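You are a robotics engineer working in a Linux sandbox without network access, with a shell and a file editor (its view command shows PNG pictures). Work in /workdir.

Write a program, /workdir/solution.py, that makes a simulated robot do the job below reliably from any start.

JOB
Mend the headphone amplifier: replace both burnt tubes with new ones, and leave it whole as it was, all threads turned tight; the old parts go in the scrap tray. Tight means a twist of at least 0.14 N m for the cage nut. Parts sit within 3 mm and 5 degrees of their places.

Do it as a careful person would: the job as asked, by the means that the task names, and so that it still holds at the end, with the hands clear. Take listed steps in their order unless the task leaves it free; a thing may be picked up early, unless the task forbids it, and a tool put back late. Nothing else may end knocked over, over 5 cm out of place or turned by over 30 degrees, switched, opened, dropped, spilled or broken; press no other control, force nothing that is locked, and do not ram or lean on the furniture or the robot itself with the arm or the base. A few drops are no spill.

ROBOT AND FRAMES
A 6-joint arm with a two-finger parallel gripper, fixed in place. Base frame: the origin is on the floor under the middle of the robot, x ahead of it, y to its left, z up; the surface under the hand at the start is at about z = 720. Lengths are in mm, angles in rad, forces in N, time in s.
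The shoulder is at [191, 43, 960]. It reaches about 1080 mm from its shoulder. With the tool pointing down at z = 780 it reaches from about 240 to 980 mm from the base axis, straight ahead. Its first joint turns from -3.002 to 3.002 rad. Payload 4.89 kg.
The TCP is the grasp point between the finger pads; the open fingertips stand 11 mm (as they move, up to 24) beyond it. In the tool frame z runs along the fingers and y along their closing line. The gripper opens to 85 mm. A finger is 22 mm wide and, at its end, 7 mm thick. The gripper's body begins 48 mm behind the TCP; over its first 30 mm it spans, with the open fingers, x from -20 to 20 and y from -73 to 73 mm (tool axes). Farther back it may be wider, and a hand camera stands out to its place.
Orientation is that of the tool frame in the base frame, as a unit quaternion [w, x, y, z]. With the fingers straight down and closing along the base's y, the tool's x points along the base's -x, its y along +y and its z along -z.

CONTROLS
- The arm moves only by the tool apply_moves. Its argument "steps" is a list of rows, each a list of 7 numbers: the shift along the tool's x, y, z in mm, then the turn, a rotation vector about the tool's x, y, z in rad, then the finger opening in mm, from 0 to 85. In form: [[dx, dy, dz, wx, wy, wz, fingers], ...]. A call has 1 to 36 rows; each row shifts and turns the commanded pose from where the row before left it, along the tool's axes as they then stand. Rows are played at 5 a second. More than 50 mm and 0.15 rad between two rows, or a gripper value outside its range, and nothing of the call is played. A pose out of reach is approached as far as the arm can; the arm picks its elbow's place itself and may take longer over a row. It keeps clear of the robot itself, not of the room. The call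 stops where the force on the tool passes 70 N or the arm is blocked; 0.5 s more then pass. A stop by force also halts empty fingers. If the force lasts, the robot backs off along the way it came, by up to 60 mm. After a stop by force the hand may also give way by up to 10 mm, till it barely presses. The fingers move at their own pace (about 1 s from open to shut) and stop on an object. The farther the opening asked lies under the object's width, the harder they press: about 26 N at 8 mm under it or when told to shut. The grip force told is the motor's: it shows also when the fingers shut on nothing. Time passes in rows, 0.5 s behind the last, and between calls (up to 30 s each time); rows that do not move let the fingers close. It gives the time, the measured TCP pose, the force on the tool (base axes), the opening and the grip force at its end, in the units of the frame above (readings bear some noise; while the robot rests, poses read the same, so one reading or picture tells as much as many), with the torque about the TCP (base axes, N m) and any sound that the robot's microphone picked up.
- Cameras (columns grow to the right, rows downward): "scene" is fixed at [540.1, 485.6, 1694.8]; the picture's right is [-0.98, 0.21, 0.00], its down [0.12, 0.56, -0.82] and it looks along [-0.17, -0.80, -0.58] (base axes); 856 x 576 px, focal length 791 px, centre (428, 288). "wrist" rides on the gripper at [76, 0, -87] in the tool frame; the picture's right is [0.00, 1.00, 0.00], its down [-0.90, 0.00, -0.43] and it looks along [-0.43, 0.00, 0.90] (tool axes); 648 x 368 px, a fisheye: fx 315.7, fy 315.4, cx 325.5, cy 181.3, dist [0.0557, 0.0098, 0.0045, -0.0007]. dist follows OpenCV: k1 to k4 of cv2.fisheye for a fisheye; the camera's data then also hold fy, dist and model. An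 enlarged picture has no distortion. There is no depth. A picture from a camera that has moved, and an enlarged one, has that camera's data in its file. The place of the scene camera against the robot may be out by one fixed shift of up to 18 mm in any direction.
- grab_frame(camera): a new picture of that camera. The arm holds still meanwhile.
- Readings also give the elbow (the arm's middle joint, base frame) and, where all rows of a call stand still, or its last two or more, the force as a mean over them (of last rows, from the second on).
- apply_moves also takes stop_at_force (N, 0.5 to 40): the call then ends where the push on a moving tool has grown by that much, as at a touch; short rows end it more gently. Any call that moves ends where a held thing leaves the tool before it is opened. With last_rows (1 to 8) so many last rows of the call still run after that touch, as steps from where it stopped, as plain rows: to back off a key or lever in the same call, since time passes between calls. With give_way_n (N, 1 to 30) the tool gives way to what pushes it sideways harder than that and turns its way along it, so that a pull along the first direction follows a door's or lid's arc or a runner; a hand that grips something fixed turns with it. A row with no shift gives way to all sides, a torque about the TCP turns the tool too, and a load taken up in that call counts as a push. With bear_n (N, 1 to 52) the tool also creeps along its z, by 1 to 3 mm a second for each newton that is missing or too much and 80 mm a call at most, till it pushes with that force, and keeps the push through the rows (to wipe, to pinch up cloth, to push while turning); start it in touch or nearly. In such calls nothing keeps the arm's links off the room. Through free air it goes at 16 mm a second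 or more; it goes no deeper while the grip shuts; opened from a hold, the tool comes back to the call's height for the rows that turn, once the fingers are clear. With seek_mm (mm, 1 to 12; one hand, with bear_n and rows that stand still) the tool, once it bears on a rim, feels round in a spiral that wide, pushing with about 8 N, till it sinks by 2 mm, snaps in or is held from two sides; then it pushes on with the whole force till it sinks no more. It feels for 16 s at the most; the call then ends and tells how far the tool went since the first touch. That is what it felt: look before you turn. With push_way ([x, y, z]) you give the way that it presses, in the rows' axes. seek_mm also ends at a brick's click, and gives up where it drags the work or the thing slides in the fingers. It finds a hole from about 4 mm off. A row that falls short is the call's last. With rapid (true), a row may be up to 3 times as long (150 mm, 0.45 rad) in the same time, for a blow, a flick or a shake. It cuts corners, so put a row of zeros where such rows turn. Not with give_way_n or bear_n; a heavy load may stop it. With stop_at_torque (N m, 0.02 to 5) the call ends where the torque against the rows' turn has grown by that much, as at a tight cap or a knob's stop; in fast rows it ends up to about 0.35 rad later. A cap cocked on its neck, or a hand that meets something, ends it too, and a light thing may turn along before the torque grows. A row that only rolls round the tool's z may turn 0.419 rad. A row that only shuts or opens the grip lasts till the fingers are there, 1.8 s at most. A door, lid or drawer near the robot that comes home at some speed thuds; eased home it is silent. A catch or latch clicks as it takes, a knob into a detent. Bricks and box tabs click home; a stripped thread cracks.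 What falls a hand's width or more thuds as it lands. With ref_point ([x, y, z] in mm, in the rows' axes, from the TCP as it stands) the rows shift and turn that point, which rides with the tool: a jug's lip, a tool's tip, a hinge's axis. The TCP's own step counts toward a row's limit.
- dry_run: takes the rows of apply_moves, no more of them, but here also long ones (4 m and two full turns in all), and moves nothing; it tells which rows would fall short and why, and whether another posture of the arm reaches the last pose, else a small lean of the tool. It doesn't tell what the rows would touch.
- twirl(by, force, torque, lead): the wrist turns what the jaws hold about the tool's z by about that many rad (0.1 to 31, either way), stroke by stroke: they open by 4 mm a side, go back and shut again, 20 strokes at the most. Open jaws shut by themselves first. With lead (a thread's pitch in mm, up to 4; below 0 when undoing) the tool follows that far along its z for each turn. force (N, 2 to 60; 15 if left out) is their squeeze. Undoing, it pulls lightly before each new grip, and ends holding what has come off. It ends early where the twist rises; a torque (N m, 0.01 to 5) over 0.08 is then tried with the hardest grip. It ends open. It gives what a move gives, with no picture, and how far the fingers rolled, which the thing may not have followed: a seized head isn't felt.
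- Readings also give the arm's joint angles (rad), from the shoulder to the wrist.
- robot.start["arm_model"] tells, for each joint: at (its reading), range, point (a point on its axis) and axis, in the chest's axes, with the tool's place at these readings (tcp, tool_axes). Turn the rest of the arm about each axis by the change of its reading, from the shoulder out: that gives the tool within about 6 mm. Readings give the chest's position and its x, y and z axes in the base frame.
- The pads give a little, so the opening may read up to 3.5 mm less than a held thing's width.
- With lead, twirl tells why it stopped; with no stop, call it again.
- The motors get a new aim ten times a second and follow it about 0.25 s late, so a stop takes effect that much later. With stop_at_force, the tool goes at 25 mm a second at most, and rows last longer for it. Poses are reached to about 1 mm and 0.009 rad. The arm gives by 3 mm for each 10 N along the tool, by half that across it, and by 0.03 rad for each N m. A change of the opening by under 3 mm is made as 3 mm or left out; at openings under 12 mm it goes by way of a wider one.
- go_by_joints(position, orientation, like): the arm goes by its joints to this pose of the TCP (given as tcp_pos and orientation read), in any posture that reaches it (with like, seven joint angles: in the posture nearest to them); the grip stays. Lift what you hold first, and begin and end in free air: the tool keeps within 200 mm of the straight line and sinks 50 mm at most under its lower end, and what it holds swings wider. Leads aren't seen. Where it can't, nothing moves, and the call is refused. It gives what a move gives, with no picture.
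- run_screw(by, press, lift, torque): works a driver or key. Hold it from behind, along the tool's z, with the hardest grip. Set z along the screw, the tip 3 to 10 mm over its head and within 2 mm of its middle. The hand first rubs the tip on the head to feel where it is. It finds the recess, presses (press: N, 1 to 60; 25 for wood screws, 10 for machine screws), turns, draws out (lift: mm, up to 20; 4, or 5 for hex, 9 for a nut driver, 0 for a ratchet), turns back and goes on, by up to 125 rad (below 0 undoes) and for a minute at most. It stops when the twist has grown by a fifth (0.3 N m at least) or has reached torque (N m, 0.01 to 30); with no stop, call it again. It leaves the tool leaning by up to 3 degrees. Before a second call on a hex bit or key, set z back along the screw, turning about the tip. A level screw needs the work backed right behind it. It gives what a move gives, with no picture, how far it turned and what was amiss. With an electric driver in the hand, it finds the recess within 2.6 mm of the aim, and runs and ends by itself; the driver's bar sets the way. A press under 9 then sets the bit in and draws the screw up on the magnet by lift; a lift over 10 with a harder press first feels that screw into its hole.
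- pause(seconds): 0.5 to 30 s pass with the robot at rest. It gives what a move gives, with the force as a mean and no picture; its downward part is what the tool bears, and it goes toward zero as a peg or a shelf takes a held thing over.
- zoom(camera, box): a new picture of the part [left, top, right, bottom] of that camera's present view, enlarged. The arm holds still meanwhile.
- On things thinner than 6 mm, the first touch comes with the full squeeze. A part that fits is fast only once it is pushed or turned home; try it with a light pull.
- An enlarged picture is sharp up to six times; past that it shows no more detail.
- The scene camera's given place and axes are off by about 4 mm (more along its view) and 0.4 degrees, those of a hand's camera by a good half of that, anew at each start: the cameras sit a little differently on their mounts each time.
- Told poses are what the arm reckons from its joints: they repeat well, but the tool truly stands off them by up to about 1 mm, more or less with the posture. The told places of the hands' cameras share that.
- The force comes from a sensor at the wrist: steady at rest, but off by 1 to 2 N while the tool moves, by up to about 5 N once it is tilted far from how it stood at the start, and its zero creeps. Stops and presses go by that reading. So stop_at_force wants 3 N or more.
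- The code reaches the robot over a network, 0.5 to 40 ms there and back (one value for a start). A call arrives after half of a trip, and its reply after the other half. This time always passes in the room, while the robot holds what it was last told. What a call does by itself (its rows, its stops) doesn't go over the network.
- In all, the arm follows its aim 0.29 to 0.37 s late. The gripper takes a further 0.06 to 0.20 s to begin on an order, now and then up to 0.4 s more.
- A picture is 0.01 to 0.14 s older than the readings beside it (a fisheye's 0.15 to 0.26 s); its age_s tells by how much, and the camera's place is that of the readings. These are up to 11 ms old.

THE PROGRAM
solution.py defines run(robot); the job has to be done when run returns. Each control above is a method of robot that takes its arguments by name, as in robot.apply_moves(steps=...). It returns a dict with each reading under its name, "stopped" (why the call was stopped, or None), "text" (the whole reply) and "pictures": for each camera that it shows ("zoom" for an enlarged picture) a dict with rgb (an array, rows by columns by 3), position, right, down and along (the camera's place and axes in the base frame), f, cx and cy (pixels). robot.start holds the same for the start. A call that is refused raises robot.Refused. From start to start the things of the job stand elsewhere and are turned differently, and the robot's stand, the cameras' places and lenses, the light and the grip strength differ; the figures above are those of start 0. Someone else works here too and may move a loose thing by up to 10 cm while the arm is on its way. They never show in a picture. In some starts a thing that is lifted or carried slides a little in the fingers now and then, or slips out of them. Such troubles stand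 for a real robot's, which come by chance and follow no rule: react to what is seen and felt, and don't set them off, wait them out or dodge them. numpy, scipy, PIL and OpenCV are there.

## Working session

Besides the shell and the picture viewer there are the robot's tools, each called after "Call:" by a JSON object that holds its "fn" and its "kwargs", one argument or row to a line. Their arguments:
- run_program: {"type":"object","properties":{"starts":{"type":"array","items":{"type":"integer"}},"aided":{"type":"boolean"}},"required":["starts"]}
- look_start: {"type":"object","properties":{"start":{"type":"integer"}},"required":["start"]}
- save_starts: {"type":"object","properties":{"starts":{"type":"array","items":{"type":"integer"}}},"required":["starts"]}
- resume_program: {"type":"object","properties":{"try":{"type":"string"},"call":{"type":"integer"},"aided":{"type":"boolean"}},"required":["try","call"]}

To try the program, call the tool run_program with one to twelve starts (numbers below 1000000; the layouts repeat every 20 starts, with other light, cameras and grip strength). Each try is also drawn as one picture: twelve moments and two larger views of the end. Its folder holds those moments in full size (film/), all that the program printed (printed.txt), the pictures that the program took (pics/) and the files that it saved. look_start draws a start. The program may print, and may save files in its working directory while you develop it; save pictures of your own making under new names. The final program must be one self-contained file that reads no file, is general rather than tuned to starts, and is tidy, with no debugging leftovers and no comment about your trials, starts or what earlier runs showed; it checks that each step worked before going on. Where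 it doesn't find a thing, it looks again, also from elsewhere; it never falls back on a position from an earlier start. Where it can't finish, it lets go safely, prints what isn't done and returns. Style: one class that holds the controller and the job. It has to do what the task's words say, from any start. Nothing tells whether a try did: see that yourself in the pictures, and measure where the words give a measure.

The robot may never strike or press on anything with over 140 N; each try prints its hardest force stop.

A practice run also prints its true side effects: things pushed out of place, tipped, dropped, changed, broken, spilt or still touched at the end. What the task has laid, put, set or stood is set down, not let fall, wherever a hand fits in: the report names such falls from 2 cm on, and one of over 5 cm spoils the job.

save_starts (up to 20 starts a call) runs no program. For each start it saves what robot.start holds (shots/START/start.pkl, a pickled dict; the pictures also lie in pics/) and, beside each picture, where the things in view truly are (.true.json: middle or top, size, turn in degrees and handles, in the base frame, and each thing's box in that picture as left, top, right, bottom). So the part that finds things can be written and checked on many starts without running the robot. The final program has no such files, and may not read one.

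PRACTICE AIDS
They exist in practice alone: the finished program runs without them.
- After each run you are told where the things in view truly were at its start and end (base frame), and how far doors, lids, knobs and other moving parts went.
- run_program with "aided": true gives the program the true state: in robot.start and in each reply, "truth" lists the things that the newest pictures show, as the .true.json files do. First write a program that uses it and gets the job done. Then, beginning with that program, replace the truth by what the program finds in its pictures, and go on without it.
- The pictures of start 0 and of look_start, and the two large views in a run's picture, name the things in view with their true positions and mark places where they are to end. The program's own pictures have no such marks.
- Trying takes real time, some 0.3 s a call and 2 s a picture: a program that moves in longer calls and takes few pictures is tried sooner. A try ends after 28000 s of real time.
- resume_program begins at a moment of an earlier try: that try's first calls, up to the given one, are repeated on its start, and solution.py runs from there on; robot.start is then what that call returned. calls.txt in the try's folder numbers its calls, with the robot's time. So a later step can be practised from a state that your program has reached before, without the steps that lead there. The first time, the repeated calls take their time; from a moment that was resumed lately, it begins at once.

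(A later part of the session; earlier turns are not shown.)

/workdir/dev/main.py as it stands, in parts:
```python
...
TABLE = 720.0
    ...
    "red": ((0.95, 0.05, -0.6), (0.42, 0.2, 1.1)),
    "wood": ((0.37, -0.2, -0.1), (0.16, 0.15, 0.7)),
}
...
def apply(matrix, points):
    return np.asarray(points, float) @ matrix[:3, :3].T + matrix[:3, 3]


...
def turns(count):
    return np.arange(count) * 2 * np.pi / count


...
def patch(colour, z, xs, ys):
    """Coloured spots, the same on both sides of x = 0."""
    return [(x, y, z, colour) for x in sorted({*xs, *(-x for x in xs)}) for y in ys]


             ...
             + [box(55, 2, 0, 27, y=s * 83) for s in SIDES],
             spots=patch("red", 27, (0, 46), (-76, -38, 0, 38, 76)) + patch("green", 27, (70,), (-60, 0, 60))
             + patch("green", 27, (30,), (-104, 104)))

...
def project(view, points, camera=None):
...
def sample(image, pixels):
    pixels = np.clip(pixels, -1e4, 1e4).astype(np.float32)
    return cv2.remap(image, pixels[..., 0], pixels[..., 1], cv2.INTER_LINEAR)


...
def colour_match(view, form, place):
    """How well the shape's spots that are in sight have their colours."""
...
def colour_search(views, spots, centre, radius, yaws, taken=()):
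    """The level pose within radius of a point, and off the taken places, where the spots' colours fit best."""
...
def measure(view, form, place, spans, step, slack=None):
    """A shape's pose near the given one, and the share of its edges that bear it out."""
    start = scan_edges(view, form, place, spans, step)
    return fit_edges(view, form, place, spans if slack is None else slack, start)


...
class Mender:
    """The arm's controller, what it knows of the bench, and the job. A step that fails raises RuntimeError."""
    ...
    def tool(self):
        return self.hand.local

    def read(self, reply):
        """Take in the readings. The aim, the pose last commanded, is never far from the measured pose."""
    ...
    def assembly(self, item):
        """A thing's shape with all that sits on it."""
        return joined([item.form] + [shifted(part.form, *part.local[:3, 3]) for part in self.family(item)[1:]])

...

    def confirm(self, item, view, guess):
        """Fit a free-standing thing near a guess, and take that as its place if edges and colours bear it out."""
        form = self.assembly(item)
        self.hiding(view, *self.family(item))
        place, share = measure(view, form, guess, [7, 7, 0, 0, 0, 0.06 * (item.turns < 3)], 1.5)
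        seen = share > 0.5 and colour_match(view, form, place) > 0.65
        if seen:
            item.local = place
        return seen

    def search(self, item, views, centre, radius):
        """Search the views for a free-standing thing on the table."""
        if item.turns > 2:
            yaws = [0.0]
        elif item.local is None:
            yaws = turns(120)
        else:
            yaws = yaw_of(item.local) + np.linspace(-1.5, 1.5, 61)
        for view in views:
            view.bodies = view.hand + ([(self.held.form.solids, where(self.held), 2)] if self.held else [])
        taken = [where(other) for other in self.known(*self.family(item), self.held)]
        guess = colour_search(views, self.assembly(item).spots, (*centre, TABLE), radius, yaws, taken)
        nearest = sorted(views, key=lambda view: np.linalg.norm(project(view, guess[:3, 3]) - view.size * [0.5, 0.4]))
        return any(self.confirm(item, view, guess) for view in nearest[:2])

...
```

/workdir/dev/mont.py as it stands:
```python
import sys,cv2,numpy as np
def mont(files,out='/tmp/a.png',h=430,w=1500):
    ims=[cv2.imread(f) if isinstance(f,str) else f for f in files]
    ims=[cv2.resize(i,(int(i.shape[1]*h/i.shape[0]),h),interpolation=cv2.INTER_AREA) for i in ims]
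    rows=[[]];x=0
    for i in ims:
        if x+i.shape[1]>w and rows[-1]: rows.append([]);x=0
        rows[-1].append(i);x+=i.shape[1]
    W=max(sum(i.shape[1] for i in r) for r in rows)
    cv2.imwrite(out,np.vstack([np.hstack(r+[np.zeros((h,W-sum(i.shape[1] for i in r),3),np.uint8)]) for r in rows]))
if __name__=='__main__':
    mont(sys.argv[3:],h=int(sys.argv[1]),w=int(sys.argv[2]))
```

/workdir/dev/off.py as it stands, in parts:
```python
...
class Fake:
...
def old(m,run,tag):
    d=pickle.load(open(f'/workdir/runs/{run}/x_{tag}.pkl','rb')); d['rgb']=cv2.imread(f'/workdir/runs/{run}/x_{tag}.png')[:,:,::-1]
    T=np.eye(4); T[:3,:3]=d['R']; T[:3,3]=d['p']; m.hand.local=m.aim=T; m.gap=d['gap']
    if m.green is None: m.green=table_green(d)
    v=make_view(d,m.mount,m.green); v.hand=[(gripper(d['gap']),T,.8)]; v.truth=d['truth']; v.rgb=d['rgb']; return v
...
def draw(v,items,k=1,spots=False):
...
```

```bash
cd /workdir && sed -n 800,1134p dev/main.py
```

```text
                raise RuntimeError("the amplifier was not where it had been seen")
            sightings.append((view, visible_edges(view, form, place)))
        change, place, misfit = solve_mount(sightings, self.amplifier.local)
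        if misfit > 0.6:
            raise RuntimeError("the views of the amplifier do not agree")
        self.mount = self.mount @ change
        self.amplifier.local = level(*place[:2, 3], TABLE, yaw_of(place))

    def check_hold(self, view):
        """See how the held part lies between the fingers: it may have slid down or tilted."""
        part = self.held
        view.bodies = view.hand
        middle = height_of(part.form) * 0.8
        form, place = shifted(part.form, 0, 0, -middle), where(part) @ level(z=middle)
        start = scan_edges(view, form, raised(place, -4), [1.5, 0, 7, 0, 0, 0], 0.7)
        place, share = fit_edges(view, form, place, [0.5, 0.3, 5, 0.004, 0.02, 0.01 * (part.turns < 3)], start)
        if share > 0.4:
            part.local = inverse(self.tool) @ place @ level(z=-middle)
        return share > 0.4

    def look_at(self, part, place):
        """An enlarged picture of a part at a pose and of what lies round it."""
        return self.look(apply(place, 0.6 * height_of(part.form) * UP), 216 if part.turns > 2 else 350)

    # ------------------------------------------------------------ handling

    def approach(self, item, plan):
        """Go over the tool pose that a plan gives, and see from there that the thing it rests on has not moved."""
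        for _ in range(4):
            before = item.local
            self.cross(plan())
            self.find(item)
            if apart(before, item.local) < 10 and abs(wrap(yaw_of(before) - yaw_of(item.local))) < 0.1:
                return
        raise RuntimeError(f"the {item.name} keeps moving")

    def best_grip(self, part):
        """The least awkward grip, as a tool pose in the part's frame. Tubes may be taken with the hand leaning."""
        place = where(part)
        height = max(part.grip, TABLE + 1.5 + finger_reach(part.width) - place[2, 3])
        leans = (0, -0.13, 0.13, -0.26, 0.26, -0.4, 0.4) if part.form is TUBE else (0,)
        grips = [level(z=height, yaw=yaw) @ pose(turn=(0, lean, 0)) @ DOWN for yaw in turns(part.turns) for lean in leans]
        return min(grips, key=lambda grip: self.strain(place @ grip, part.opening, part))

    def reach_for(self, part):
        """Find a part and bring the open jaws round it; gives the grip."""
        self.opening = part.opening
        self.approach(part.holder or part, lambda: where(part) @ self.best_grip(part))
        grip = self.best_grip(part)
        hover = height_of(part.form) + 55 - grip[2, 3]
        self.go(self.above(where(part) @ grip), within_reach(raised(where(part) @ grip, hover)))
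        view = self.hiding(self.look_at(part, where(part)), part)
        place, share = measure(view, part.form, where(part), [4, 4, 0, 0, 0, 0.03 * (part.turns < 3)], 0.8)
        if share < 0.45:
            raise RuntimeError(f"the {part.name} is not where it should be")
        part.local = part.local @ inverse(where(part)) @ place
        hover = height_of(part.form) + finger_reach(part.opening) + 8 - grip[2, 3]
        self.settle(raised(place @ grip, hover))
        self.feel((place @ grip)[2, 3] - self.aim[2, 3], 6, step=4)
        if self.tool[2, 3] - (place @ grip)[2, 3] > 3:
            raise RuntimeError(f"the fingers met something over the {part.name}")
        return grip

    def shut_on(self, part, grip):
        """Shut the jaws and take the part as held. The pads centre it and turn it square to them."""
        self.jaws(0)
        if abs(self.gap - part.width) > 3:
            raise RuntimeError(f"the jaws did not shut on the {part.name}")
        place = where(part) @ level(yaw=yaw_of(grip) if part.turns > 2 else 0)
        part.holder, part.local, self.held = self.hand, inverse(self.tool) @ place, part
        part.local[1, 3] = 0

    def pick(self, part):
        """Take a part off the amplifier, out of the stand or up from the table."""
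        grip = self.reach_for(part)
        lift = 15 if part.holder is None else part.lift
        if part.form is NUT and part.holder is self.amplifier:
            self.unscrew(part)
            part.local = raised(part.local, self.tool[2, 3] - part.grip - where(part)[2, 3])
            grip = inverse(where(part)) @ self.tool
        self.shut_on(part, grip)
        if self.feel(lift, 30, step=4):
            raise RuntimeError(f"the {part.name} does not come free")

    def let_go(self, holder, place):
        """Open the jaws on a part that rests at a place, and draw the hand up."""
        part, self.held = self.held, None
        part.holder, part.local = holder, place if holder is None else inverse(where(holder)) @ place
        self.jaws(part.opening)
        self.go(within_reach(raised(self.aim, place[2, 3] + height_of(part.form) + 60 - self.aim[2, 3])))

    def best_place(self, options):
        """Of (cost, pose) options for the held part, the pose that suits the hand best."""
        part = self.held
        return min(options, key=lambda o: o[0] + self.strain(o[1] @ inverse(part.local), part.opening, part))[1]

    def parking(self):
        """A place on the free table top for the held part, near the amplifier and with room for the hand."""
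        part = self.held
        blocked = (~self.free | (self.elbow_room < 30)).astype(np.uint8)
        for item in self.known(part):
            corners = (apply(where(item), points_in(item.form.solids, 100))[:, :2] - CORNER) / CELL
            hull = cv2.convexHull(np.rint(corners).astype(np.int32))
            margin = 40 if max(height_of(item.form), height_of(part.form)) > 50 or item is self.stand else 10
            cv2.fillConvexPoly(blocked, hull, 1)
            cv2.polylines(blocked, [hull], True, 1, int(2 * margin / CELL))
        room = CELL * cv2.distanceTransform(1 - blocked, cv2.DIST_L2, 3)
        spots = CORNER + 2 * CELL * np.argwhere(room[::2, ::2] > 10)[:, ::-1]
        radius = np.linalg.norm(spots - BASE, axis=1)
        cost = (np.linalg.norm(spots - self.amplifier.local[:2, 3], axis=1) / 2
                + 10 * np.maximum(np.maximum(400 - radius, radius - 790), 0))
        foot = np.unique(points_in(part.form.solids, 25) * [1, 1, 0], axis=0)
        options = []
        for yaw in turns(24):
            cells = (spots[:, None] + apply(level(yaw=yaw), foot)[:, :2] - CORNER) / CELL
            total = cost + 0.5 * np.maximum(40 - sample(room, cells).min(1), 0) ** 2
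            options.append((total.min(), level(*spots[total.argmin()], TABLE, yaw)))
        return self.best_place(options)

    def set_down(self, holder, place):
        """Lower the held part until it stands at a place, and let it go."""
        part = self.held
        target = place @ inverse(part.local)
        self.go(self.above(target), raised(target, 22))
        touched = self.feel(-30, 4)
        if not touched or where(part)[2, 3] - place[2, 3] > 13:
            raise RuntimeError(f"the {part.name} did not come to stand")
        self.let_go(holder, level(*where(part)[:2, 3], place[2, 3], yaw_of(place)))

    def park(self):
        """Stand the held part on the table, having seen from above that its place is free."""
        place = self.parking()
        for _ in range(3):
            self.cross(place @ inverse(self.held.local))
            view = self.look()
            rows, columns = np.indices(CELLS)
            near = np.hypot(*(CORNER + CELL * np.dstack([columns, rows]) - place[:2, 3]).transpose(2, 0, 1)) < 170
            self.free &= ~(self.chart(view)[1] & near)
            before, place = place, self.parking()
            if apart(before, place) < 40:
                break
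        self.set_down(None, place)

    def scrap(self):
        """Stand the held tube in the scrap tray."""
        def plan():
            options = [(abs(abs(y) - 35) + abs(x) + 3000 * any(
                apart(level(x, y), other.local) < 45 for other in self.family(self.tray)[1:]),
                self.tray.local @ level(x, y, 4, yaw)) for x in (-18, 0, 18) for y in (-50, -35, 0, 35, 50)
                for yaw in turns(12)]
            return self.best_place(options) @ inverse(self.held.local)

        self.approach(self.tray, plan)
        self.set_down(self.tray, plan() @ self.held.local)

    def mount_part(self):
        """Put the held part on its seat in the amplifier. Where it lands beside it, look again and try round it."""
        part, amplifier = self.held, self.amplifier
        seats = [part.seat @ level(yaw=yaw) for yaw in turns(1 if part is self.cage else part.turns)]
        seat = inverse(amplifier.local) @ self.best_place([(0, amplifier.local @ seat) for seat in seats])

        def target():
            return amplifier.local @ seat @ inverse(part.local)

        self.approach(amplifier, target)
        if part is self.cage:
            self.aim_at(part, seat)
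            self.settle(self.above(target()))
            if self.feel(target()[2, 3] + 36 - self.aim[2, 3], 8, step=5):
                raise RuntimeError("the cage met something on its way down")
        for offset in SEEK:
            self.go(raised(target(), 50 if part.form is TUBE else 36))
            self.aim_at(part, seat)
            self.settle(raised(pose((*offset, 0)) @ target(), 24))
            if self.lower_onto(part, seat):
                return
            self.feel(target()[2, 3] + 24 - self.aim[2, 3], 20, step=4)
        raise RuntimeError(f"the {part.name} does not go on")

    def aim_at(self, part, seat):
        """Measure the held part and the amplifier under it in one picture."""
        amplifier = self.amplifier
        view = self.look_at(part, raised(where(part), -10))
        self.check_hold(view)
        self.hiding(view, *self.family(amplifier))
        place, share = measure(view, self.assembly(amplifier), amplifier.local @ part.seat @ inverse(part.seat),
                               [3, 3, 0, 0, 0, 0], 0.8, [1, 1, 0, 0, 0, 0.004])
        if share < 0.45:
            raise RuntimeError("the amplifier is not where it should be")
        if part.mate:
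            self.hiding(view, amplifier)
            mate = shifted(part.mate, seat[0, 3], 0, 0)
            closer, share = fit_edges(view, mate, place, [0.5, 0.5, 0, 0, 0, 0])
            place = closer if share > 0.5 else place
        amplifier.local = place

    def lower_onto(self, part, seat):
        """Lower the held part onto its seat, make it fast and let it go; tells whether it went home."""
        place = self.amplifier.local @ seat

        def height():
            return where(part)[2, 3] - place[2, 3]

        self.feel(-height() - 4, 4)
        if height() > part.touch + 2.5:
            self.feel(-height() - 4, 8)
        if height() > part.touch + 2.5:
            self.check_hold(self.look_at(part, where(part)))
        if height() > part.touch + 3.5:
            return False
        if part.form is NUT:
            return self.screw_on(part, place)
        if part.push and not self.press_home(part):
            return False
        self.let_go(self.amplifier, self.amplifier.local @ part.seat)
        return True

    def press_home(self, part):
        """Push until the part snaps in, or holds against a light pull."""
        for force in (part.push, part.push + 9):
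            reply = self.feel(-force / 2 - 6, force, step=1.5)
            if reply and "snap" in str(reply.get("heard")) or self.feel(4, 3, step=1):
                return True
            self.feel(-8, 4)
        return False

    # ------------------------------------------------------------ threads

    def regrip(self, nut, roll, z):
        """Open the jaws, roll the wrist back, bring the TCP to a height and shut them again."""
        self.opening = nut.opening - 2
        rows = [self.row(), self.row(self.aim[2, 3] - z)] + self.rolling(roll - self.roll) + [self.row()] * 2
        self.opening, self.aim = 0, raised(self.aim, z - self.aim[2, 3])
        self.play(rows + [self.row()])
        if abs(self.gap - nut.width) > 3:
            raise RuntimeError("the jaws did not shut on the cage nut")

    def unscrew(self, nut):
        """Turn the nut off stroke by stroke, until a light pull lifts it."""
        z = where(nut)[2, 3] + nut.grip
        for _ in range(12):
            self.regrip(nut, ROLL, z)
            self.play(self.rolling(-2 * ROLL, PITCH))
            z += PITCH * ROLL / np.pi
            if not self.feel(6, 4, step=1):
                return
        raise RuntimeError("the cage nut does not come off")

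    def screw_on(self, nut, place):
        """Start the nut on its stud, run it down and turn it tight; tells whether the thread caught."""
        self.feel(2, 10)
        self.play(self.rolling(-ROLL - self.roll))
        self.feel(-6, 3, step=1)
        self.play(self.rolling(2 * ROLL, PITCH, 0.3), bear_n=4)
        if not self.feel(5, 3.5, step=1):
            return False
        self.held, nut.holder, nut.local = None, self.amplifier, nut.seat
        z, zeros, snug = place[2, 3] + nut.grip + nut.touch, [], 0
        for _ in range(45):
            if self.roll > ROLL - 0.15:
                z = max(z - PITCH * ROLL / np.pi, place[2, 3] + nut.grip)
                self.regrip(nut, -ROLL, z)
                zeros.append(self.twist)
            zero = np.median(zeros) if zeros else 0.0
            if snug:
                self.play(self.rolling(0.08) + [self.row()] * 2)
                if self.twist - zero > TWIST:
                    self.held = nut
                    self.let_go(self.amplifier, self.amplifier.local @ nut.seat)
                    return True
                snug = 4 if self.twist - zero > 0.06 else snug - 1
            else:
                stopped = self.play(self.rolling(ROLL - self.roll, PITCH), stop_at_torque=0.08)["stopped"]
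                snug = 4 if stopped or self.twist - zero > 0.06 else 0
        raise RuntimeError("the cage nut does not come tight")

    # ------------------------------------------------------------ the job

    def persist(self, step, tries=4):
        """Do a step; after a mishap, get the hand clear and do it again."""
        for left in range(tries - 1, -1, -1):
            try:
                return step()
            except RuntimeError:
                if not left:
                    raise
                self.draw_back()

    def draw_back(self):
        if not self.held:
            self.jaws(min(max(self.gap + 12, 32), 85))
        self.feel(min(self.above(self.aim)[2, 3] - self.aim[2, 3] + 2, 130), 30, step=5)

    def move(self, part, put):
        """Take a part from wherever it is and put it somewhere."""
        def step():
            if self.held is not part:
                self.pick(part)
            put()
        self.persist(step)

    def mend(self):
        steps = ([("take off a cage nut", nut, self.park) for nut in self.nuts]
                 + [("take off the cage", self.cage, self.park)]
                 + [("take off a cap", cap, self.park) for cap in self.caps]
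                 + [("take off the retainer", self.retainer, self.park)]
                 + [("scrap a burnt tube", tube, self.scrap) for tube in self.burnt]
                 + [("fit a new tube", tube, self.mount_part) for tube in self.new]
                 + [("refit the retainer", self.retainer, self.mount_part)]
                 + [("refit a cap", cap, self.mount_part) for cap in self.caps]
                 + [("refit the cage", self.cage, self.mount_part)]
                 + [("tighten a cage nut", nut, self.mount_part) for nut in self.nuts])
        try:
            self.persist(self.survey, 2)
            self.persist(self.calibrate)
            while steps:
                self.move(*steps[0][1:])
                steps.pop(0)
        except (RuntimeError, self.robot.Refused) as mishap:
            print(f"Stopped: {mishap}. Not done: {', '.join(step[0] for step in steps)}.")
        self.retire()

    def retire(self):
        """Put down what is still held and take the hand away."""
        try:
            self.draw_back()
            if self.held:
                self.persist(self.park)
            self.go(within_reach(raised(self.above(self.aim), 100)))
        except (RuntimeError, self.robot.Refused) as mishap:
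            print(f"The hand could not be cleared: {mishap}.")


def run(robot):
    Mender(robot).mend()
```

```bash
cd /workdir && cat dev/hook.py dev/off.py dev/mk.sh; cat /tmp/t9.py
```

```text
# ======== dev hook ========
import time as _time, pickle as _pickle, traceback as _tb
_LOG=open('log.txt','w'); _S=SimpleNamespace(m=None,n=0,t=0,truth=[],pic=0,depth=0,last={},seen={})
np.set_printoptions(precision=2,suppress=True,linewidth=200)
def _log(*a): print(f'{_S.n:4d} {_S.t:6.1f}'+' '*_S.depth,*a,file=_LOG,flush=True)
def _p(P): return '(%.1f %.1f %.1f y%.1f t%.1f)'%(*P[:3,3],np.degrees(yaw_of(P)),np.degrees(np.arccos(min(1,abs(P[2,2])))))
class _Spy:
    def __init__(s,r): s.r=r; s.start=r.start; s.Refused=r.Refused
    def __getattr__(s,name):
        def f(**k):
            try: r=getattr(s.r,name)(**k)
            except s.r.Refused as e: _log('REFUSED',name,str(e)[:300],k); raise
            _S.n+=1; _S.t=r.get('time_s',_S.t)
            if 'truth' in r:
                _S.truth=r['truth']
                for t in r['truth']:
                    if t['name'] in('headphone amplifier','tube stand','scrap tray','amplifier leaflet') and 'centre' in t:
                        o=_S.seen.get(t['name'])
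                        if o is not None and np.linalg.norm(np.array(o)-t['centre'])>2.1: _log('MOVED',t['name'],o,t['centre'],t['yaw'])
                        if o is None or np.linalg.norm(np.array(o)-t['centre'])>2.1: _S.seen[t['name']]=t['centre']
            if 'tcp_pos' in r:
                _log('.',len(k.get('steps',[])),{a:b for a,b in k.items() if a!='steps'} or '',r['tcp_pos'],'F',r['force'],'Tz',r['torque'][2],'g',r['finger_gap'],'j7',r['joint angles'][-1],(r['stopped'] or '')[8:75],r.get('heard') or '')
                if r['stopped'] and 'as much as was asked' not in r['stopped'] and 'amount asked' not in r['stopped']: _log('STOP',r['text'][:700].replace('\n',' / '))
            else:
                _S.pic=_S.n; _S.picture=list(r['pictures'].values())[0]
            return r
        return f
def _wrap(name):
    f=getattr(Mender,name)
    def g(self,*a,**k):
        _log('>',name,*[x.name if hasattr(x,'name') else _p(x) if isinstance(x,np.ndarray) and x.shape==(4,4) else '' for x in a]); _S.depth+=1
        try: r=f(self,*a,**k)
        except RuntimeError as e:
            if not hasattr(e,'told'): e.told=1; _log('MISHAP',e); _truth(None)
            raise
        finally: _S.depth-=1
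        if name in('confirm','search','check_hold','lower_onto','press_home'): _log('<',name,r)
        if name=='settle': _log('< miss',self.tool[:3,3]-a[0][:3,3])
        if name=='check_hold': _log('  hold',_p(self.held.local)); _truth(self.held)
        if name=='calibrate': _log('  mount',self.mount[:3,3],np.degrees(turn_of(self.mount)))
        if name in('let_go','shut_on'): _truth(None,self.tool)
        return r
    setattr(Mender,name,g)
def _truth(item,near=None):
    for t in _S.truth:
        if 'centre' not in t: continue
        P=where(item) if item else near
        if (P is None and t['name'] not in('amplifier leaflet',) and 'shirt' not in t['name']) or (P is not None and np.linalg.norm(P[:2,3]-t['centre'][:2])<10):
            _log('  T',t['name'],t['centre'],t['yaw'],t['tilt'],t['foot_top_z'],*(['est',_p(P)] if item else []))
for _n in('survey','calibrate','pick','reach_for','shut_on','let_go','park','scrap','mount_part','aim_at','lower_onto','press_home','unscrew','screw_on','set_down','find','search','confirm','check_hold','settle','draw_back','retire','recover','stand_up','locate','inspect'):
    if hasattr(Mender,_n): _wrap(_n)
_look=Mender.look
def _look2(self,*a,**k):
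    v=_look(self,*a,**k); v.n=_S.n; v.rgb=np.ascontiguousarray(_S.picture['rgb'][:,:,::-1]); v.draw=v.rgb.copy()
    d={a:b for a,b in _S.picture.items() if a!='rgb'}
    st=dict(pic=d,tool=self.tool,gap=self.gap,mount=self.mount,green=self.green,truth=_S.truth,opening=self.opening,roll=self.roll,
        things=[(t.name,None if t.holder is None else 'hand' if t.holder is self.hand else [u is t.holder for u in self.things].index(True),t.local,getattr(t,'lost',False)) for t in self.things],free=np.packbits(self.free),clutter=np.packbits(self.clutter))
    _pickle.dump(st,open(f'v{v.n:04d}.pkl','wb')); cv2.imwrite(f'v{v.n:04d}.jpg',v.rgb,[cv2.IMWRITE_JPEG_QUALITY,96]); return v
Mender.look=_look2
_fit=fit_edges
def fit_edges(view,form,place,slack,start=None):
    P,q=_fit(view,form,place,slack,start); d=inverse(place)@P
    p,px,n,sc=visible_edges(view,form,P)
    _log(f'fit v{view.n} n{len(p)} q{q:.2f}',_p(P),'d',d[:3,3],np.degrees(turn_of(d)),'col %.2f'%colour_match(view,form,P) if form.spots else '')
    return P,q
_solve=solve_mount
def solve_mount(*a):
    r=_solve(*a); _log('misfit %.2f'%r[2],_p(r[1])); return r
def run(robot):
    t0=_time.time()
    try: Mender(_Spy(robot)).mend()
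    except Exception: _log(_tb.format_exc()); print(_tb.format_exc()[-400:])
    _log('END real',_time.time()-t0)
import sys,pickle,cv2,time,glob,numpy as np
sys.path.insert(0,'/workdir/dev')
import main as V
from main import *
from mont import mont
np.set_printoptions(precision=2,suppress=True,linewidth=190)
class Fake:
    Refused=KeyError
    def __init__(s): s.start=pickle.load(open('/workdir/shots/0/start.pkl','rb'))
def old(m,run,tag):
    d=pickle.load(open(f'/workdir/runs/{run}/x_{tag}.pkl','rb')); d['rgb']=cv2.imread(f'/workdir/runs/{run}/x_{tag}.png')[:,:,::-1]
    T=np.eye(4); T[:3,:3]=d['R']; T[:3,3]=d['p']; m.hand.local=m.aim=T; m.gap=d['gap']
    if m.green is None: m.green=table_green(d)
    v=make_view(d,m.mount,m.green); v.hand=[(gripper(d['gap']),T,.8)]; v.truth=d['truth']; v.rgb=d['rgb']; return v
def state(run,n):
    """Mender and view as at picture n of a hooked run"""
    f=glob.glob(f'/workdir/runs/{run}*')[0]; s=pickle.load(open(f'{f}/v{n:04d}.pkl','rb')); m=Mender(Fake())
    d=dict(s['pic']); d['rgb']=cv2.imread(f'{f}/v{n:04d}.jpg')[:,:,::-1]
    m.hand.local=m.aim=s['tool']; m.gap=s['gap']; m.mount=s['mount']; m.green=s['green']; m.opening=s['opening']; m.roll=s['roll']
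    m.free,m.clutter=[np.unpackbits(s[k])[:CELLS[0]*CELLS[1]].reshape(CELLS)>0 for k in('free','clutter')]
    for t,(nm,h,l,lost) in zip(m.things,s['things']):
        t.holder=None if h is None else m.hand if h=='hand' else m.things[h]; t.local=l; t.lost=lost
        if h=='hand': m.held=t
    v=make_view(d,m.mount,m.green); v.hand=[(gripper(m.gap),m.tool,.8)]; v.truth=s['truth']; v.rgb=d['rgb']; return m,v
def draw(v,items,k=1,spots=False):
    im=cv2.resize(np.ascontiguousarray(v.rgb[:,:,::-1]).astype(np.uint8),None,fx=k,fy=k,interpolation=cv2.INTER_CUBIC)
    for form,place in items:
        p,px,n,sc=visible_edges(v,form,place)
        if len(p):
            off,w=edge_offsets(v,px,n,np.maximum(.45*sc,1.65))
            for q,o,ww,s in zip(px,off,w,sc):
                cv2.circle(im,tuple(np.round(((q+.5)*k-.5)*8).astype(int)),10,(0,255,0) if ww>.5 and abs(o)<.65*max(.45*s,1.65) else (0,0,255),-1,cv2.LINE_AA,3)
        if spots:
            for s in form.spots:
                q=project(v,apply(place,[s[:3]])); l=likeness(sample(v.tone,q[None])[0,0],s[3])
                cv2.circle(im,tuple(np.round((q[0]+.5)*k).astype(int)),4,(255,255,0) if l>.5 else (255,0,255),1)
    return im
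def tr(v,name): return [t for t in v.truth if t['name']==name and 'centre' in t]
#!/bin/bash
cd /workdir; if [ "$1" = final ]; then cp dev/main.py solution.py; else cat dev/main.py dev/hook.py ${1:+dev/$1.py} > solution.py; fi; python3 -m py_compile solution.py && wc -l solution.py
import sys; sys.path.insert(0,'/workdir/dev')
from off import *
_m=V.measure
def meas(view,form,place,*a,**k):
    r=_m(view,form,place,*a,**k); print('  [q%.2f c%.2f d%.0f]'%(r[1],colour_match(view,form,r[0]),apart(place,r[0])),end=''); return r
V.measure=meas
for f in sorted(glob.glob('/workdir/runs/00[68]*/x_over.pkl')):
    run=f.split('/')[-2]; m=Mender(Fake()); vs=[old(m,run,t) for t in (['arc0','arc1','arc2'] if '006' in run else [])+['over']]; v=vs[-1]
    print(run,end=' '); t0=time.time()
    for it,nm,c,r in ((m.amplifier,'tube cage',m.tool[:2,3],520),(m.tray,'scrap tray',None,650),(m.stand,'tube stand',None,650)):
        ok=m.search(it,vs,c if c is not None else m.amplifier.local[:2,3],r); T=tr(v,nm)
        print(' ',ok, (np.round(it.local[:2,3]-T[0]['centre'][:2]),round((np.degrees(yaw_of(it.local))-T[0]['yaw']+90)%180-90,1)) if ok and T else '',end='')
        if not ok and it is m.amplifier: break
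    print(' t%.1f'%(time.time()-t0))
```

```bash
cd /workdir && python3 /tmp/t9.py; ls runs | head -60; python3 dev/mont.py 420 1500 runs/008_start13/x_over.png runs/008_start14/x_over.png
```

```text
006_start0   [q0.84 c0.96 d2]  True (array([ 0., -1.]), np.float64(-0.1))  [q0.85 c0.89 d3]  True   [q0.13 c0.57 d7]  [q0.30 c0.46 d13]  False  t1.5
006_start11   [q0.66 c0.91 d6]  True (array([1., 3.]), np.float64(0.0))  [q0.86 c0.98 d10]  True   [q0.58 c0.79 d6]  True  t1.4
006_start2   [q0.58 c0.93 d1]  True (array([0., 6.]), np.float64(-0.1))  [q0.64 c0.89 d7]  True   [q0.49 c0.82 d5]  [q0.50 c0.65 d8]  True  t1.5
006_start3   [q0.78 c0.91 d1]  True (array([-0., -2.]), np.float64(0.3))  [q0.62 c0.83 d5]  True   [q0.72 c0.87 d3]  True  t1.4
006_start4   [q0.84 c0.96 d1]  True (array([-3.,  1.]), np.float64(0.4))  [q0.74 c0.88 d6]  True   [q0.70 c0.89 d7]  True  t1.4
006_start7   [q0.79 c0.92 d1]  True (array([-1., -3.]), np.float64(0.4))  [q0.59 c0.89 d5]  True   [q0.70 c0.97 d5]  True  t1.4
008_start1   [q0.85 c0.94 d1]  True (array([ 2., -1.]), np.float64(-0.2))  [q0.56 c0.91 d2]  True   [q0.66 c0.90 d3]  True  t0.8
008_start10   [q0.70 c0.92 d1]  True (array([-2., -4.]), np.float64(0.1))  [q0.87 c0.73 d9]  True   [q0.60 c0.80 d6]  True  t0.8
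008_start12   [q0.84 c0.92 d1]  True (array([2., 2.]), np.float64(0.1))  [q0.79 c0.73 d6]  True   [q0.67 c0.94 d4]  True  t0.8
008_start13   [q0.82 c0.93 d1]  True (array([3., 0.]), np.float64(0.7))  [q0.62 c0.75 d9]  True   [q0.69 c0.48 d6]  False  t0.8
008_start14   [q0.75 c0.93 d2]  True (array([-2., -1.]), np.float64(0.1))  [q0.74 c0.77 d7]  True   [q0.66 c0.63 d8]  False  t0.8
008_start15   [q0.73 c0.96 d2]  True (array([-5.,  5.]), np.float64(0.0))  [q0.73 c0.71 d8]  True   [q0.69 c0.93 d3]  True  t0.8
008_start5   [q0.79 c0.99 d2]  True (array([-4., -2.]), np.float64(0.3))  [q0.86 c0.72 d8]  True   [q0.69 c0.77 d7]  True  t0.8
008_start6   [q0.76 c0.95 d2]  True (array([-0.,  3.]), np.float64(0.1))  [q0.55 c0.92 d3]  True   [q0.62 c0.75 d7]  True  t0.8
008_start8   [q0.80 c0.96 d2]  True (array([2., 1.]), np.float64(-0.3))  [q0.73 c0.72 d6]  True   [q0.71 c0.95 d6]  True  t0.8
008_start9   [q0.70 c0.96 d0]  True (array([ 1., -1.]), np.float64(0.3))  [q0.78 c0.74 d11]  True   [q0.74 c0.97 d3]  True  t0.8
002_start19
003_start19
004_start19
005_start19
006_start0
006_start11
006_start2
006_start3
006_start4
006_start7
007_start19
007_start39
007_start59
007_start79
008_start1
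008_start10
008_start12
008_start13
008_start14
008_start15
008_start5
008_start6
008_start8
008_start9
```

View /tmp/a.png

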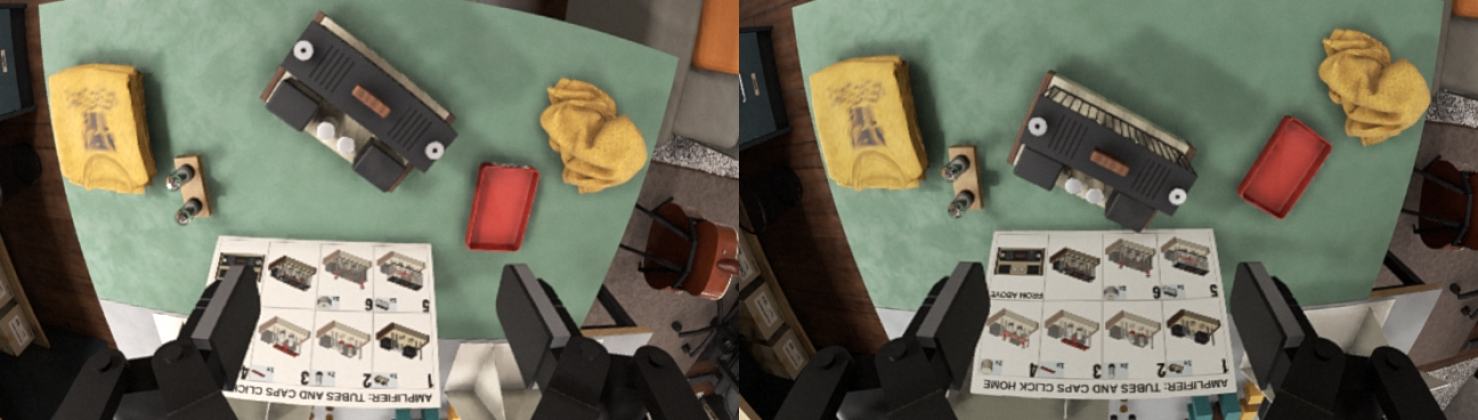

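```bash
cd /workdir && cat > /tmp/t10.py <<'E'
import sys; sys.path.insert(0,'/workdir/dev')
from off import *
ims=[]
for run in ['008_start13','008_start14','008_start5','008_start10']:
    m=Mender(Fake()); v=old(m,run,'over')
    m.search(m.amplifier,[v],m.tool[:2,3],520)
    for it in (m.stand,m.tray):
        form=m.assembly(it); v.bodies=v.hand
        g=colour_search([v],form.spots,(*m.amplifier.local[:2,3],TABLE),650,turns(120))
        p,q=measure(v,form,g,[10,10,0,0,0,.1],1.5)
        im=draw(v,[(form,p)],5,True); c=(project(v,p[:3,3])*5).astype(int)
        im=cv2.copyMakeBorder(im,300,300,300,300,0); ims.append(im[c[1]+50:c[1]+550,c[0]+50:c[0]+550])
        pts=apply(p,[s[:3] for s in form.spots]); t=sample(v.tone,project(v,pts)[None])[0]
        col=form.spots[0][3]
        print(run,it.name,q,colour_match(v,form,p),np.median([x for x,s in zip(t,form.spots) if s[3]==col],0))
mont(ims,380,1560)
E
python3 /tmp/t10.py; cat dev/mont.py
```

```text
008_start13 tube stand 0.690880067084199 0.478669673204422 [ 0.31 -0.06  0.17]
008_start13 scrap tray 0.6200600412707917 0.7476031184196472 [ 1.04  0.04 -0.67]
008_start14 tube stand 0.6587810586036746 0.6261839866638184 [ 0.31 -0.07  0.06]
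008_start14 scrap tray 0.7364864864864865 0.7658535838127136 [ 1.14  0.04 -0.99]
008_start5 tube stand 0.6948734455566069 0.7642843127250671 [ 0.33 -0.11 -0.02]
008_start5 scrap tray 0.8581081081081081 0.7223473191261292 [ 1.08  0.03 -0.89]
008_start10 tube stand 0.6005893520099469 0.7962074875831604 [ 0.36 -0.12 -0.02]
008_start10 scrap tray 0.8682429595771526 0.7302031517028809 [ 0.97  0.07 -0.73]
import sys,cv2,numpy as np
def mont(files,out='/tmp/a.png',h=430,w=1500):
    ims=[cv2.imread(f) if isinstance(f,str) else f for f in files]
    ims=[cv2.resize(i,(int(i.shape[1]*h/i.shape[0]),h),interpolation=cv2.INTER_AREA) for i in ims]
    rows=[[]];x=0
    for i in ims:
        if x+i.shape[1]>w and rows[-1]: rows.append([]);x=0
        rows[-1].append(i);x+=i.shape[1]
    W=max(sum(i.shape[1] for i in r) for r in rows)
    cv2.imwrite(out,np.vstack([np.hstack(r+[np.zeros((h,W-sum(i.shape[1] for i in r),3),np.uint8)]) for r in rows]))
if __name__=='__main__':
    mont(sys.argv[3:],h=int(sys.argv[1]),w=int(sys.argv[2]))Traceback (most recent call last):
  File "/tmp/t10.py", line 16, in <module>
    mont(ims,380,1560)
    ~~~~^^^^^^^^^^^^^^
  File "/workdir/dev/mont.py", line 10, in mont
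    cv2.imwrite(out,np.vstack([np.hstack(r+[np.zeros((h,W-sum(i.shape[1] for i in r),3),np.uint8)]) for r in rows]))
    ~~~~~~~~~~~^^^^^^^^^^^^^^^^^^^^^^^^^^^^^^^^^^^^^^^^^^^^^^^^^^^^^^^^^^^^^^^^^^^^^^^^^^^^^^^^^^^^^^^^^^^^^^^^^^^^^
cv2.error: OpenCV(4.12.0) :-1: error: (-5:Bad argument) in function 'imwrite'
> Overload resolution failed:
>  - Expected 'filename' to be a str or path-like object
>  - Expected 'filename' to be a str or path-like object
```

View /tmp/a.png

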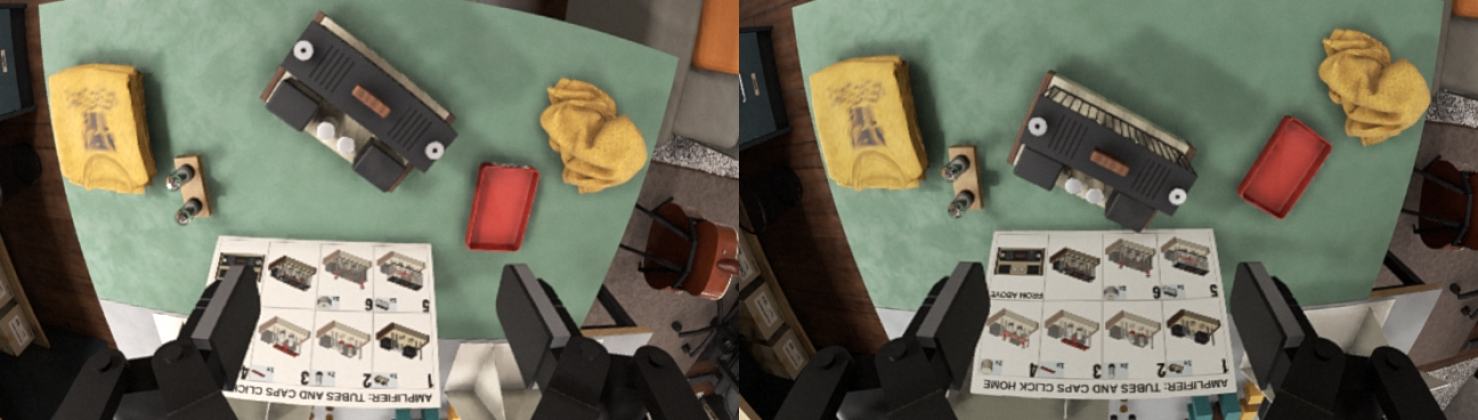

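```bash
cd /workdir && python3 - <<'E'
import re
s=open('dev/main.py').read()
s=s.replace('"wood": ((0.37, -0.2, -0.1), (0.16, 0.15, 0.7)),','"wood": ((0.35, -0.13, -0.05), (0.15, 0.16, 0.7)),')
s=s.replace('''patch("green", 27, (70,), (-60, 0, 60))
             + patch("green", 27, (30,), (-104, 104)))''','''patch("green", 14, (74,), (-60, 0, 60))
             + patch("green", 14, (30,), (-106, 106)))''')
s=s.replace('''    def confirm(self, item, view, guess):''','''    def confirm(self, item, view, guess, span=7):''')
s=s.replace('''measure(view, form, guess, [7, 7, 0, 0, 0, 0.06 * (item.turns < 3)], 1.5)''','''measure(view, form, guess, [span, span, 0, 0, 0, span / 120 * (item.turns < 3)], 1.5)''')
s=s.replace('''return any(self.confirm(item, view, guess) for view in nearest[:2])''','''return any(self.confirm(item, view, guess, 12) for view in nearest[:2])''')
open('dev/main.py','w').write(s)
E
python3 /tmp/t9.py | cut -c1-200 | sed 's/(array([^)]*), np.float64([^)]*))//'
```

```text
006_start0   [q0.84 c0.96 d2]  True   [q0.83 c0.89 d6]  True   [q0.81 c0.65 d6]  True  t1.7
006_start11   [q0.66 c0.91 d6]  True   [q0.83 c0.87 d10]  True   [q0.58 c0.86 d6]  True  t1.6
006_start2   [q0.58 c0.93 d1]  True   [q0.64 c0.84 d16]  True   [q0.49 c0.85 d5]  [q0.50 c0.79 d8]  True  t1.7
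006_start3   [q0.78 c0.91 d1]  True   [q0.63 c0.83 d10]  True   [q0.72 c0.96 d2]  True  t1.6
006_start4   [q0.84 c0.96 d1]  True   [q0.75 c0.88 d8]  True   [q0.71 c0.89 d7]  True  t1.6
006_start7   [q0.79 c0.92 d1]  True   [q0.61 c0.89 d10]  True   [q0.71 c0.99 d1]  True  t1.6
008_start1   [q0.84 c0.94 d1]  True   [q0.66 c0.81 d6]  True   [q0.66 c0.96 d3]  True  t1.0
008_start10   [q0.70 c0.92 d1]  True   [q0.86 c0.82 d4]  True   [q0.59 c0.87 d7]  True  t1.0
008_start12   [q0.84 c0.92 d1]  True   [q0.77 c0.75 d11]  True   [q0.67 c0.98 d0]  True  t1.0
008_start13   [q0.82 c0.93 d1]  True   [q0.62 c0.75 d14]  True   [q0.69 c0.75 d6]  True  t1.0
008_start14   [q0.75 c0.93 d2]  True   [q0.74 c0.79 d7]  True   [q0.66 c0.83 d4]  True  t1.0
008_start15   [q0.74 c0.96 d2]  True   [q0.72 c0.79 d7]  True   [q0.70 c0.95 d1]  True  t1.0
008_start5   [q0.79 c0.99 d2]  True   [q0.85 c0.73 d9]  True   [q0.69 c0.86 d4]  True  t1.0
008_start6   [q0.76 c0.95 d2]  True   [q0.55 c0.92 d3]  True   [q0.62 c0.87 d7]  True  t1.0
008_start8   [q0.80 c0.96 d2]  True   [q0.74 c0.64 d6]  False   [q0.72 c0.97 d6]  True  t1.0
008_start9   [q0.70 c0.96 d0]  True   [q0.78 c0.93 d7]  True   [q0.75 c0.99 d1]  True  t1.1
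```

```bash
cd /workdir && sed -i 's/mont(ims,380,1560)/mont(ims,h=380,w=1560)/; s/008_start14/008_start8/' /tmp/t10.py && python3 /tmp/t10.py
```

```text
008_start13 tube stand 0.6908797616086079 0.7490410804748535 [ 0.31 -0.06  0.17]
008_start13 scrap tray 0.6166961499073559 0.7482008934020996 [ 1.04  0.04 -0.67]
008_start8 tube stand 0.7153478165505242 0.9692351818084717 [ 0.37 -0.13  0.04]
008_start8 scrap tray 0.7432432432432432 0.641865611076355 [ 1.07  0.06 -0.69]
008_start5 tube stand 0.6947109376508762 0.8552734851837158 [ 0.33 -0.11 -0.02]
008_start5 scrap tray 0.8513513513513513 0.7297391295433044 [ 1.08  0.03 -0.89]
008_start10 tube stand 0.5950808597639133 0.8671573996543884 [ 0.36 -0.12 -0.02]
008_start10 scrap tray 0.8607693471280883 0.8168154954910278 [ 0.97  0.07 -0.73]
```

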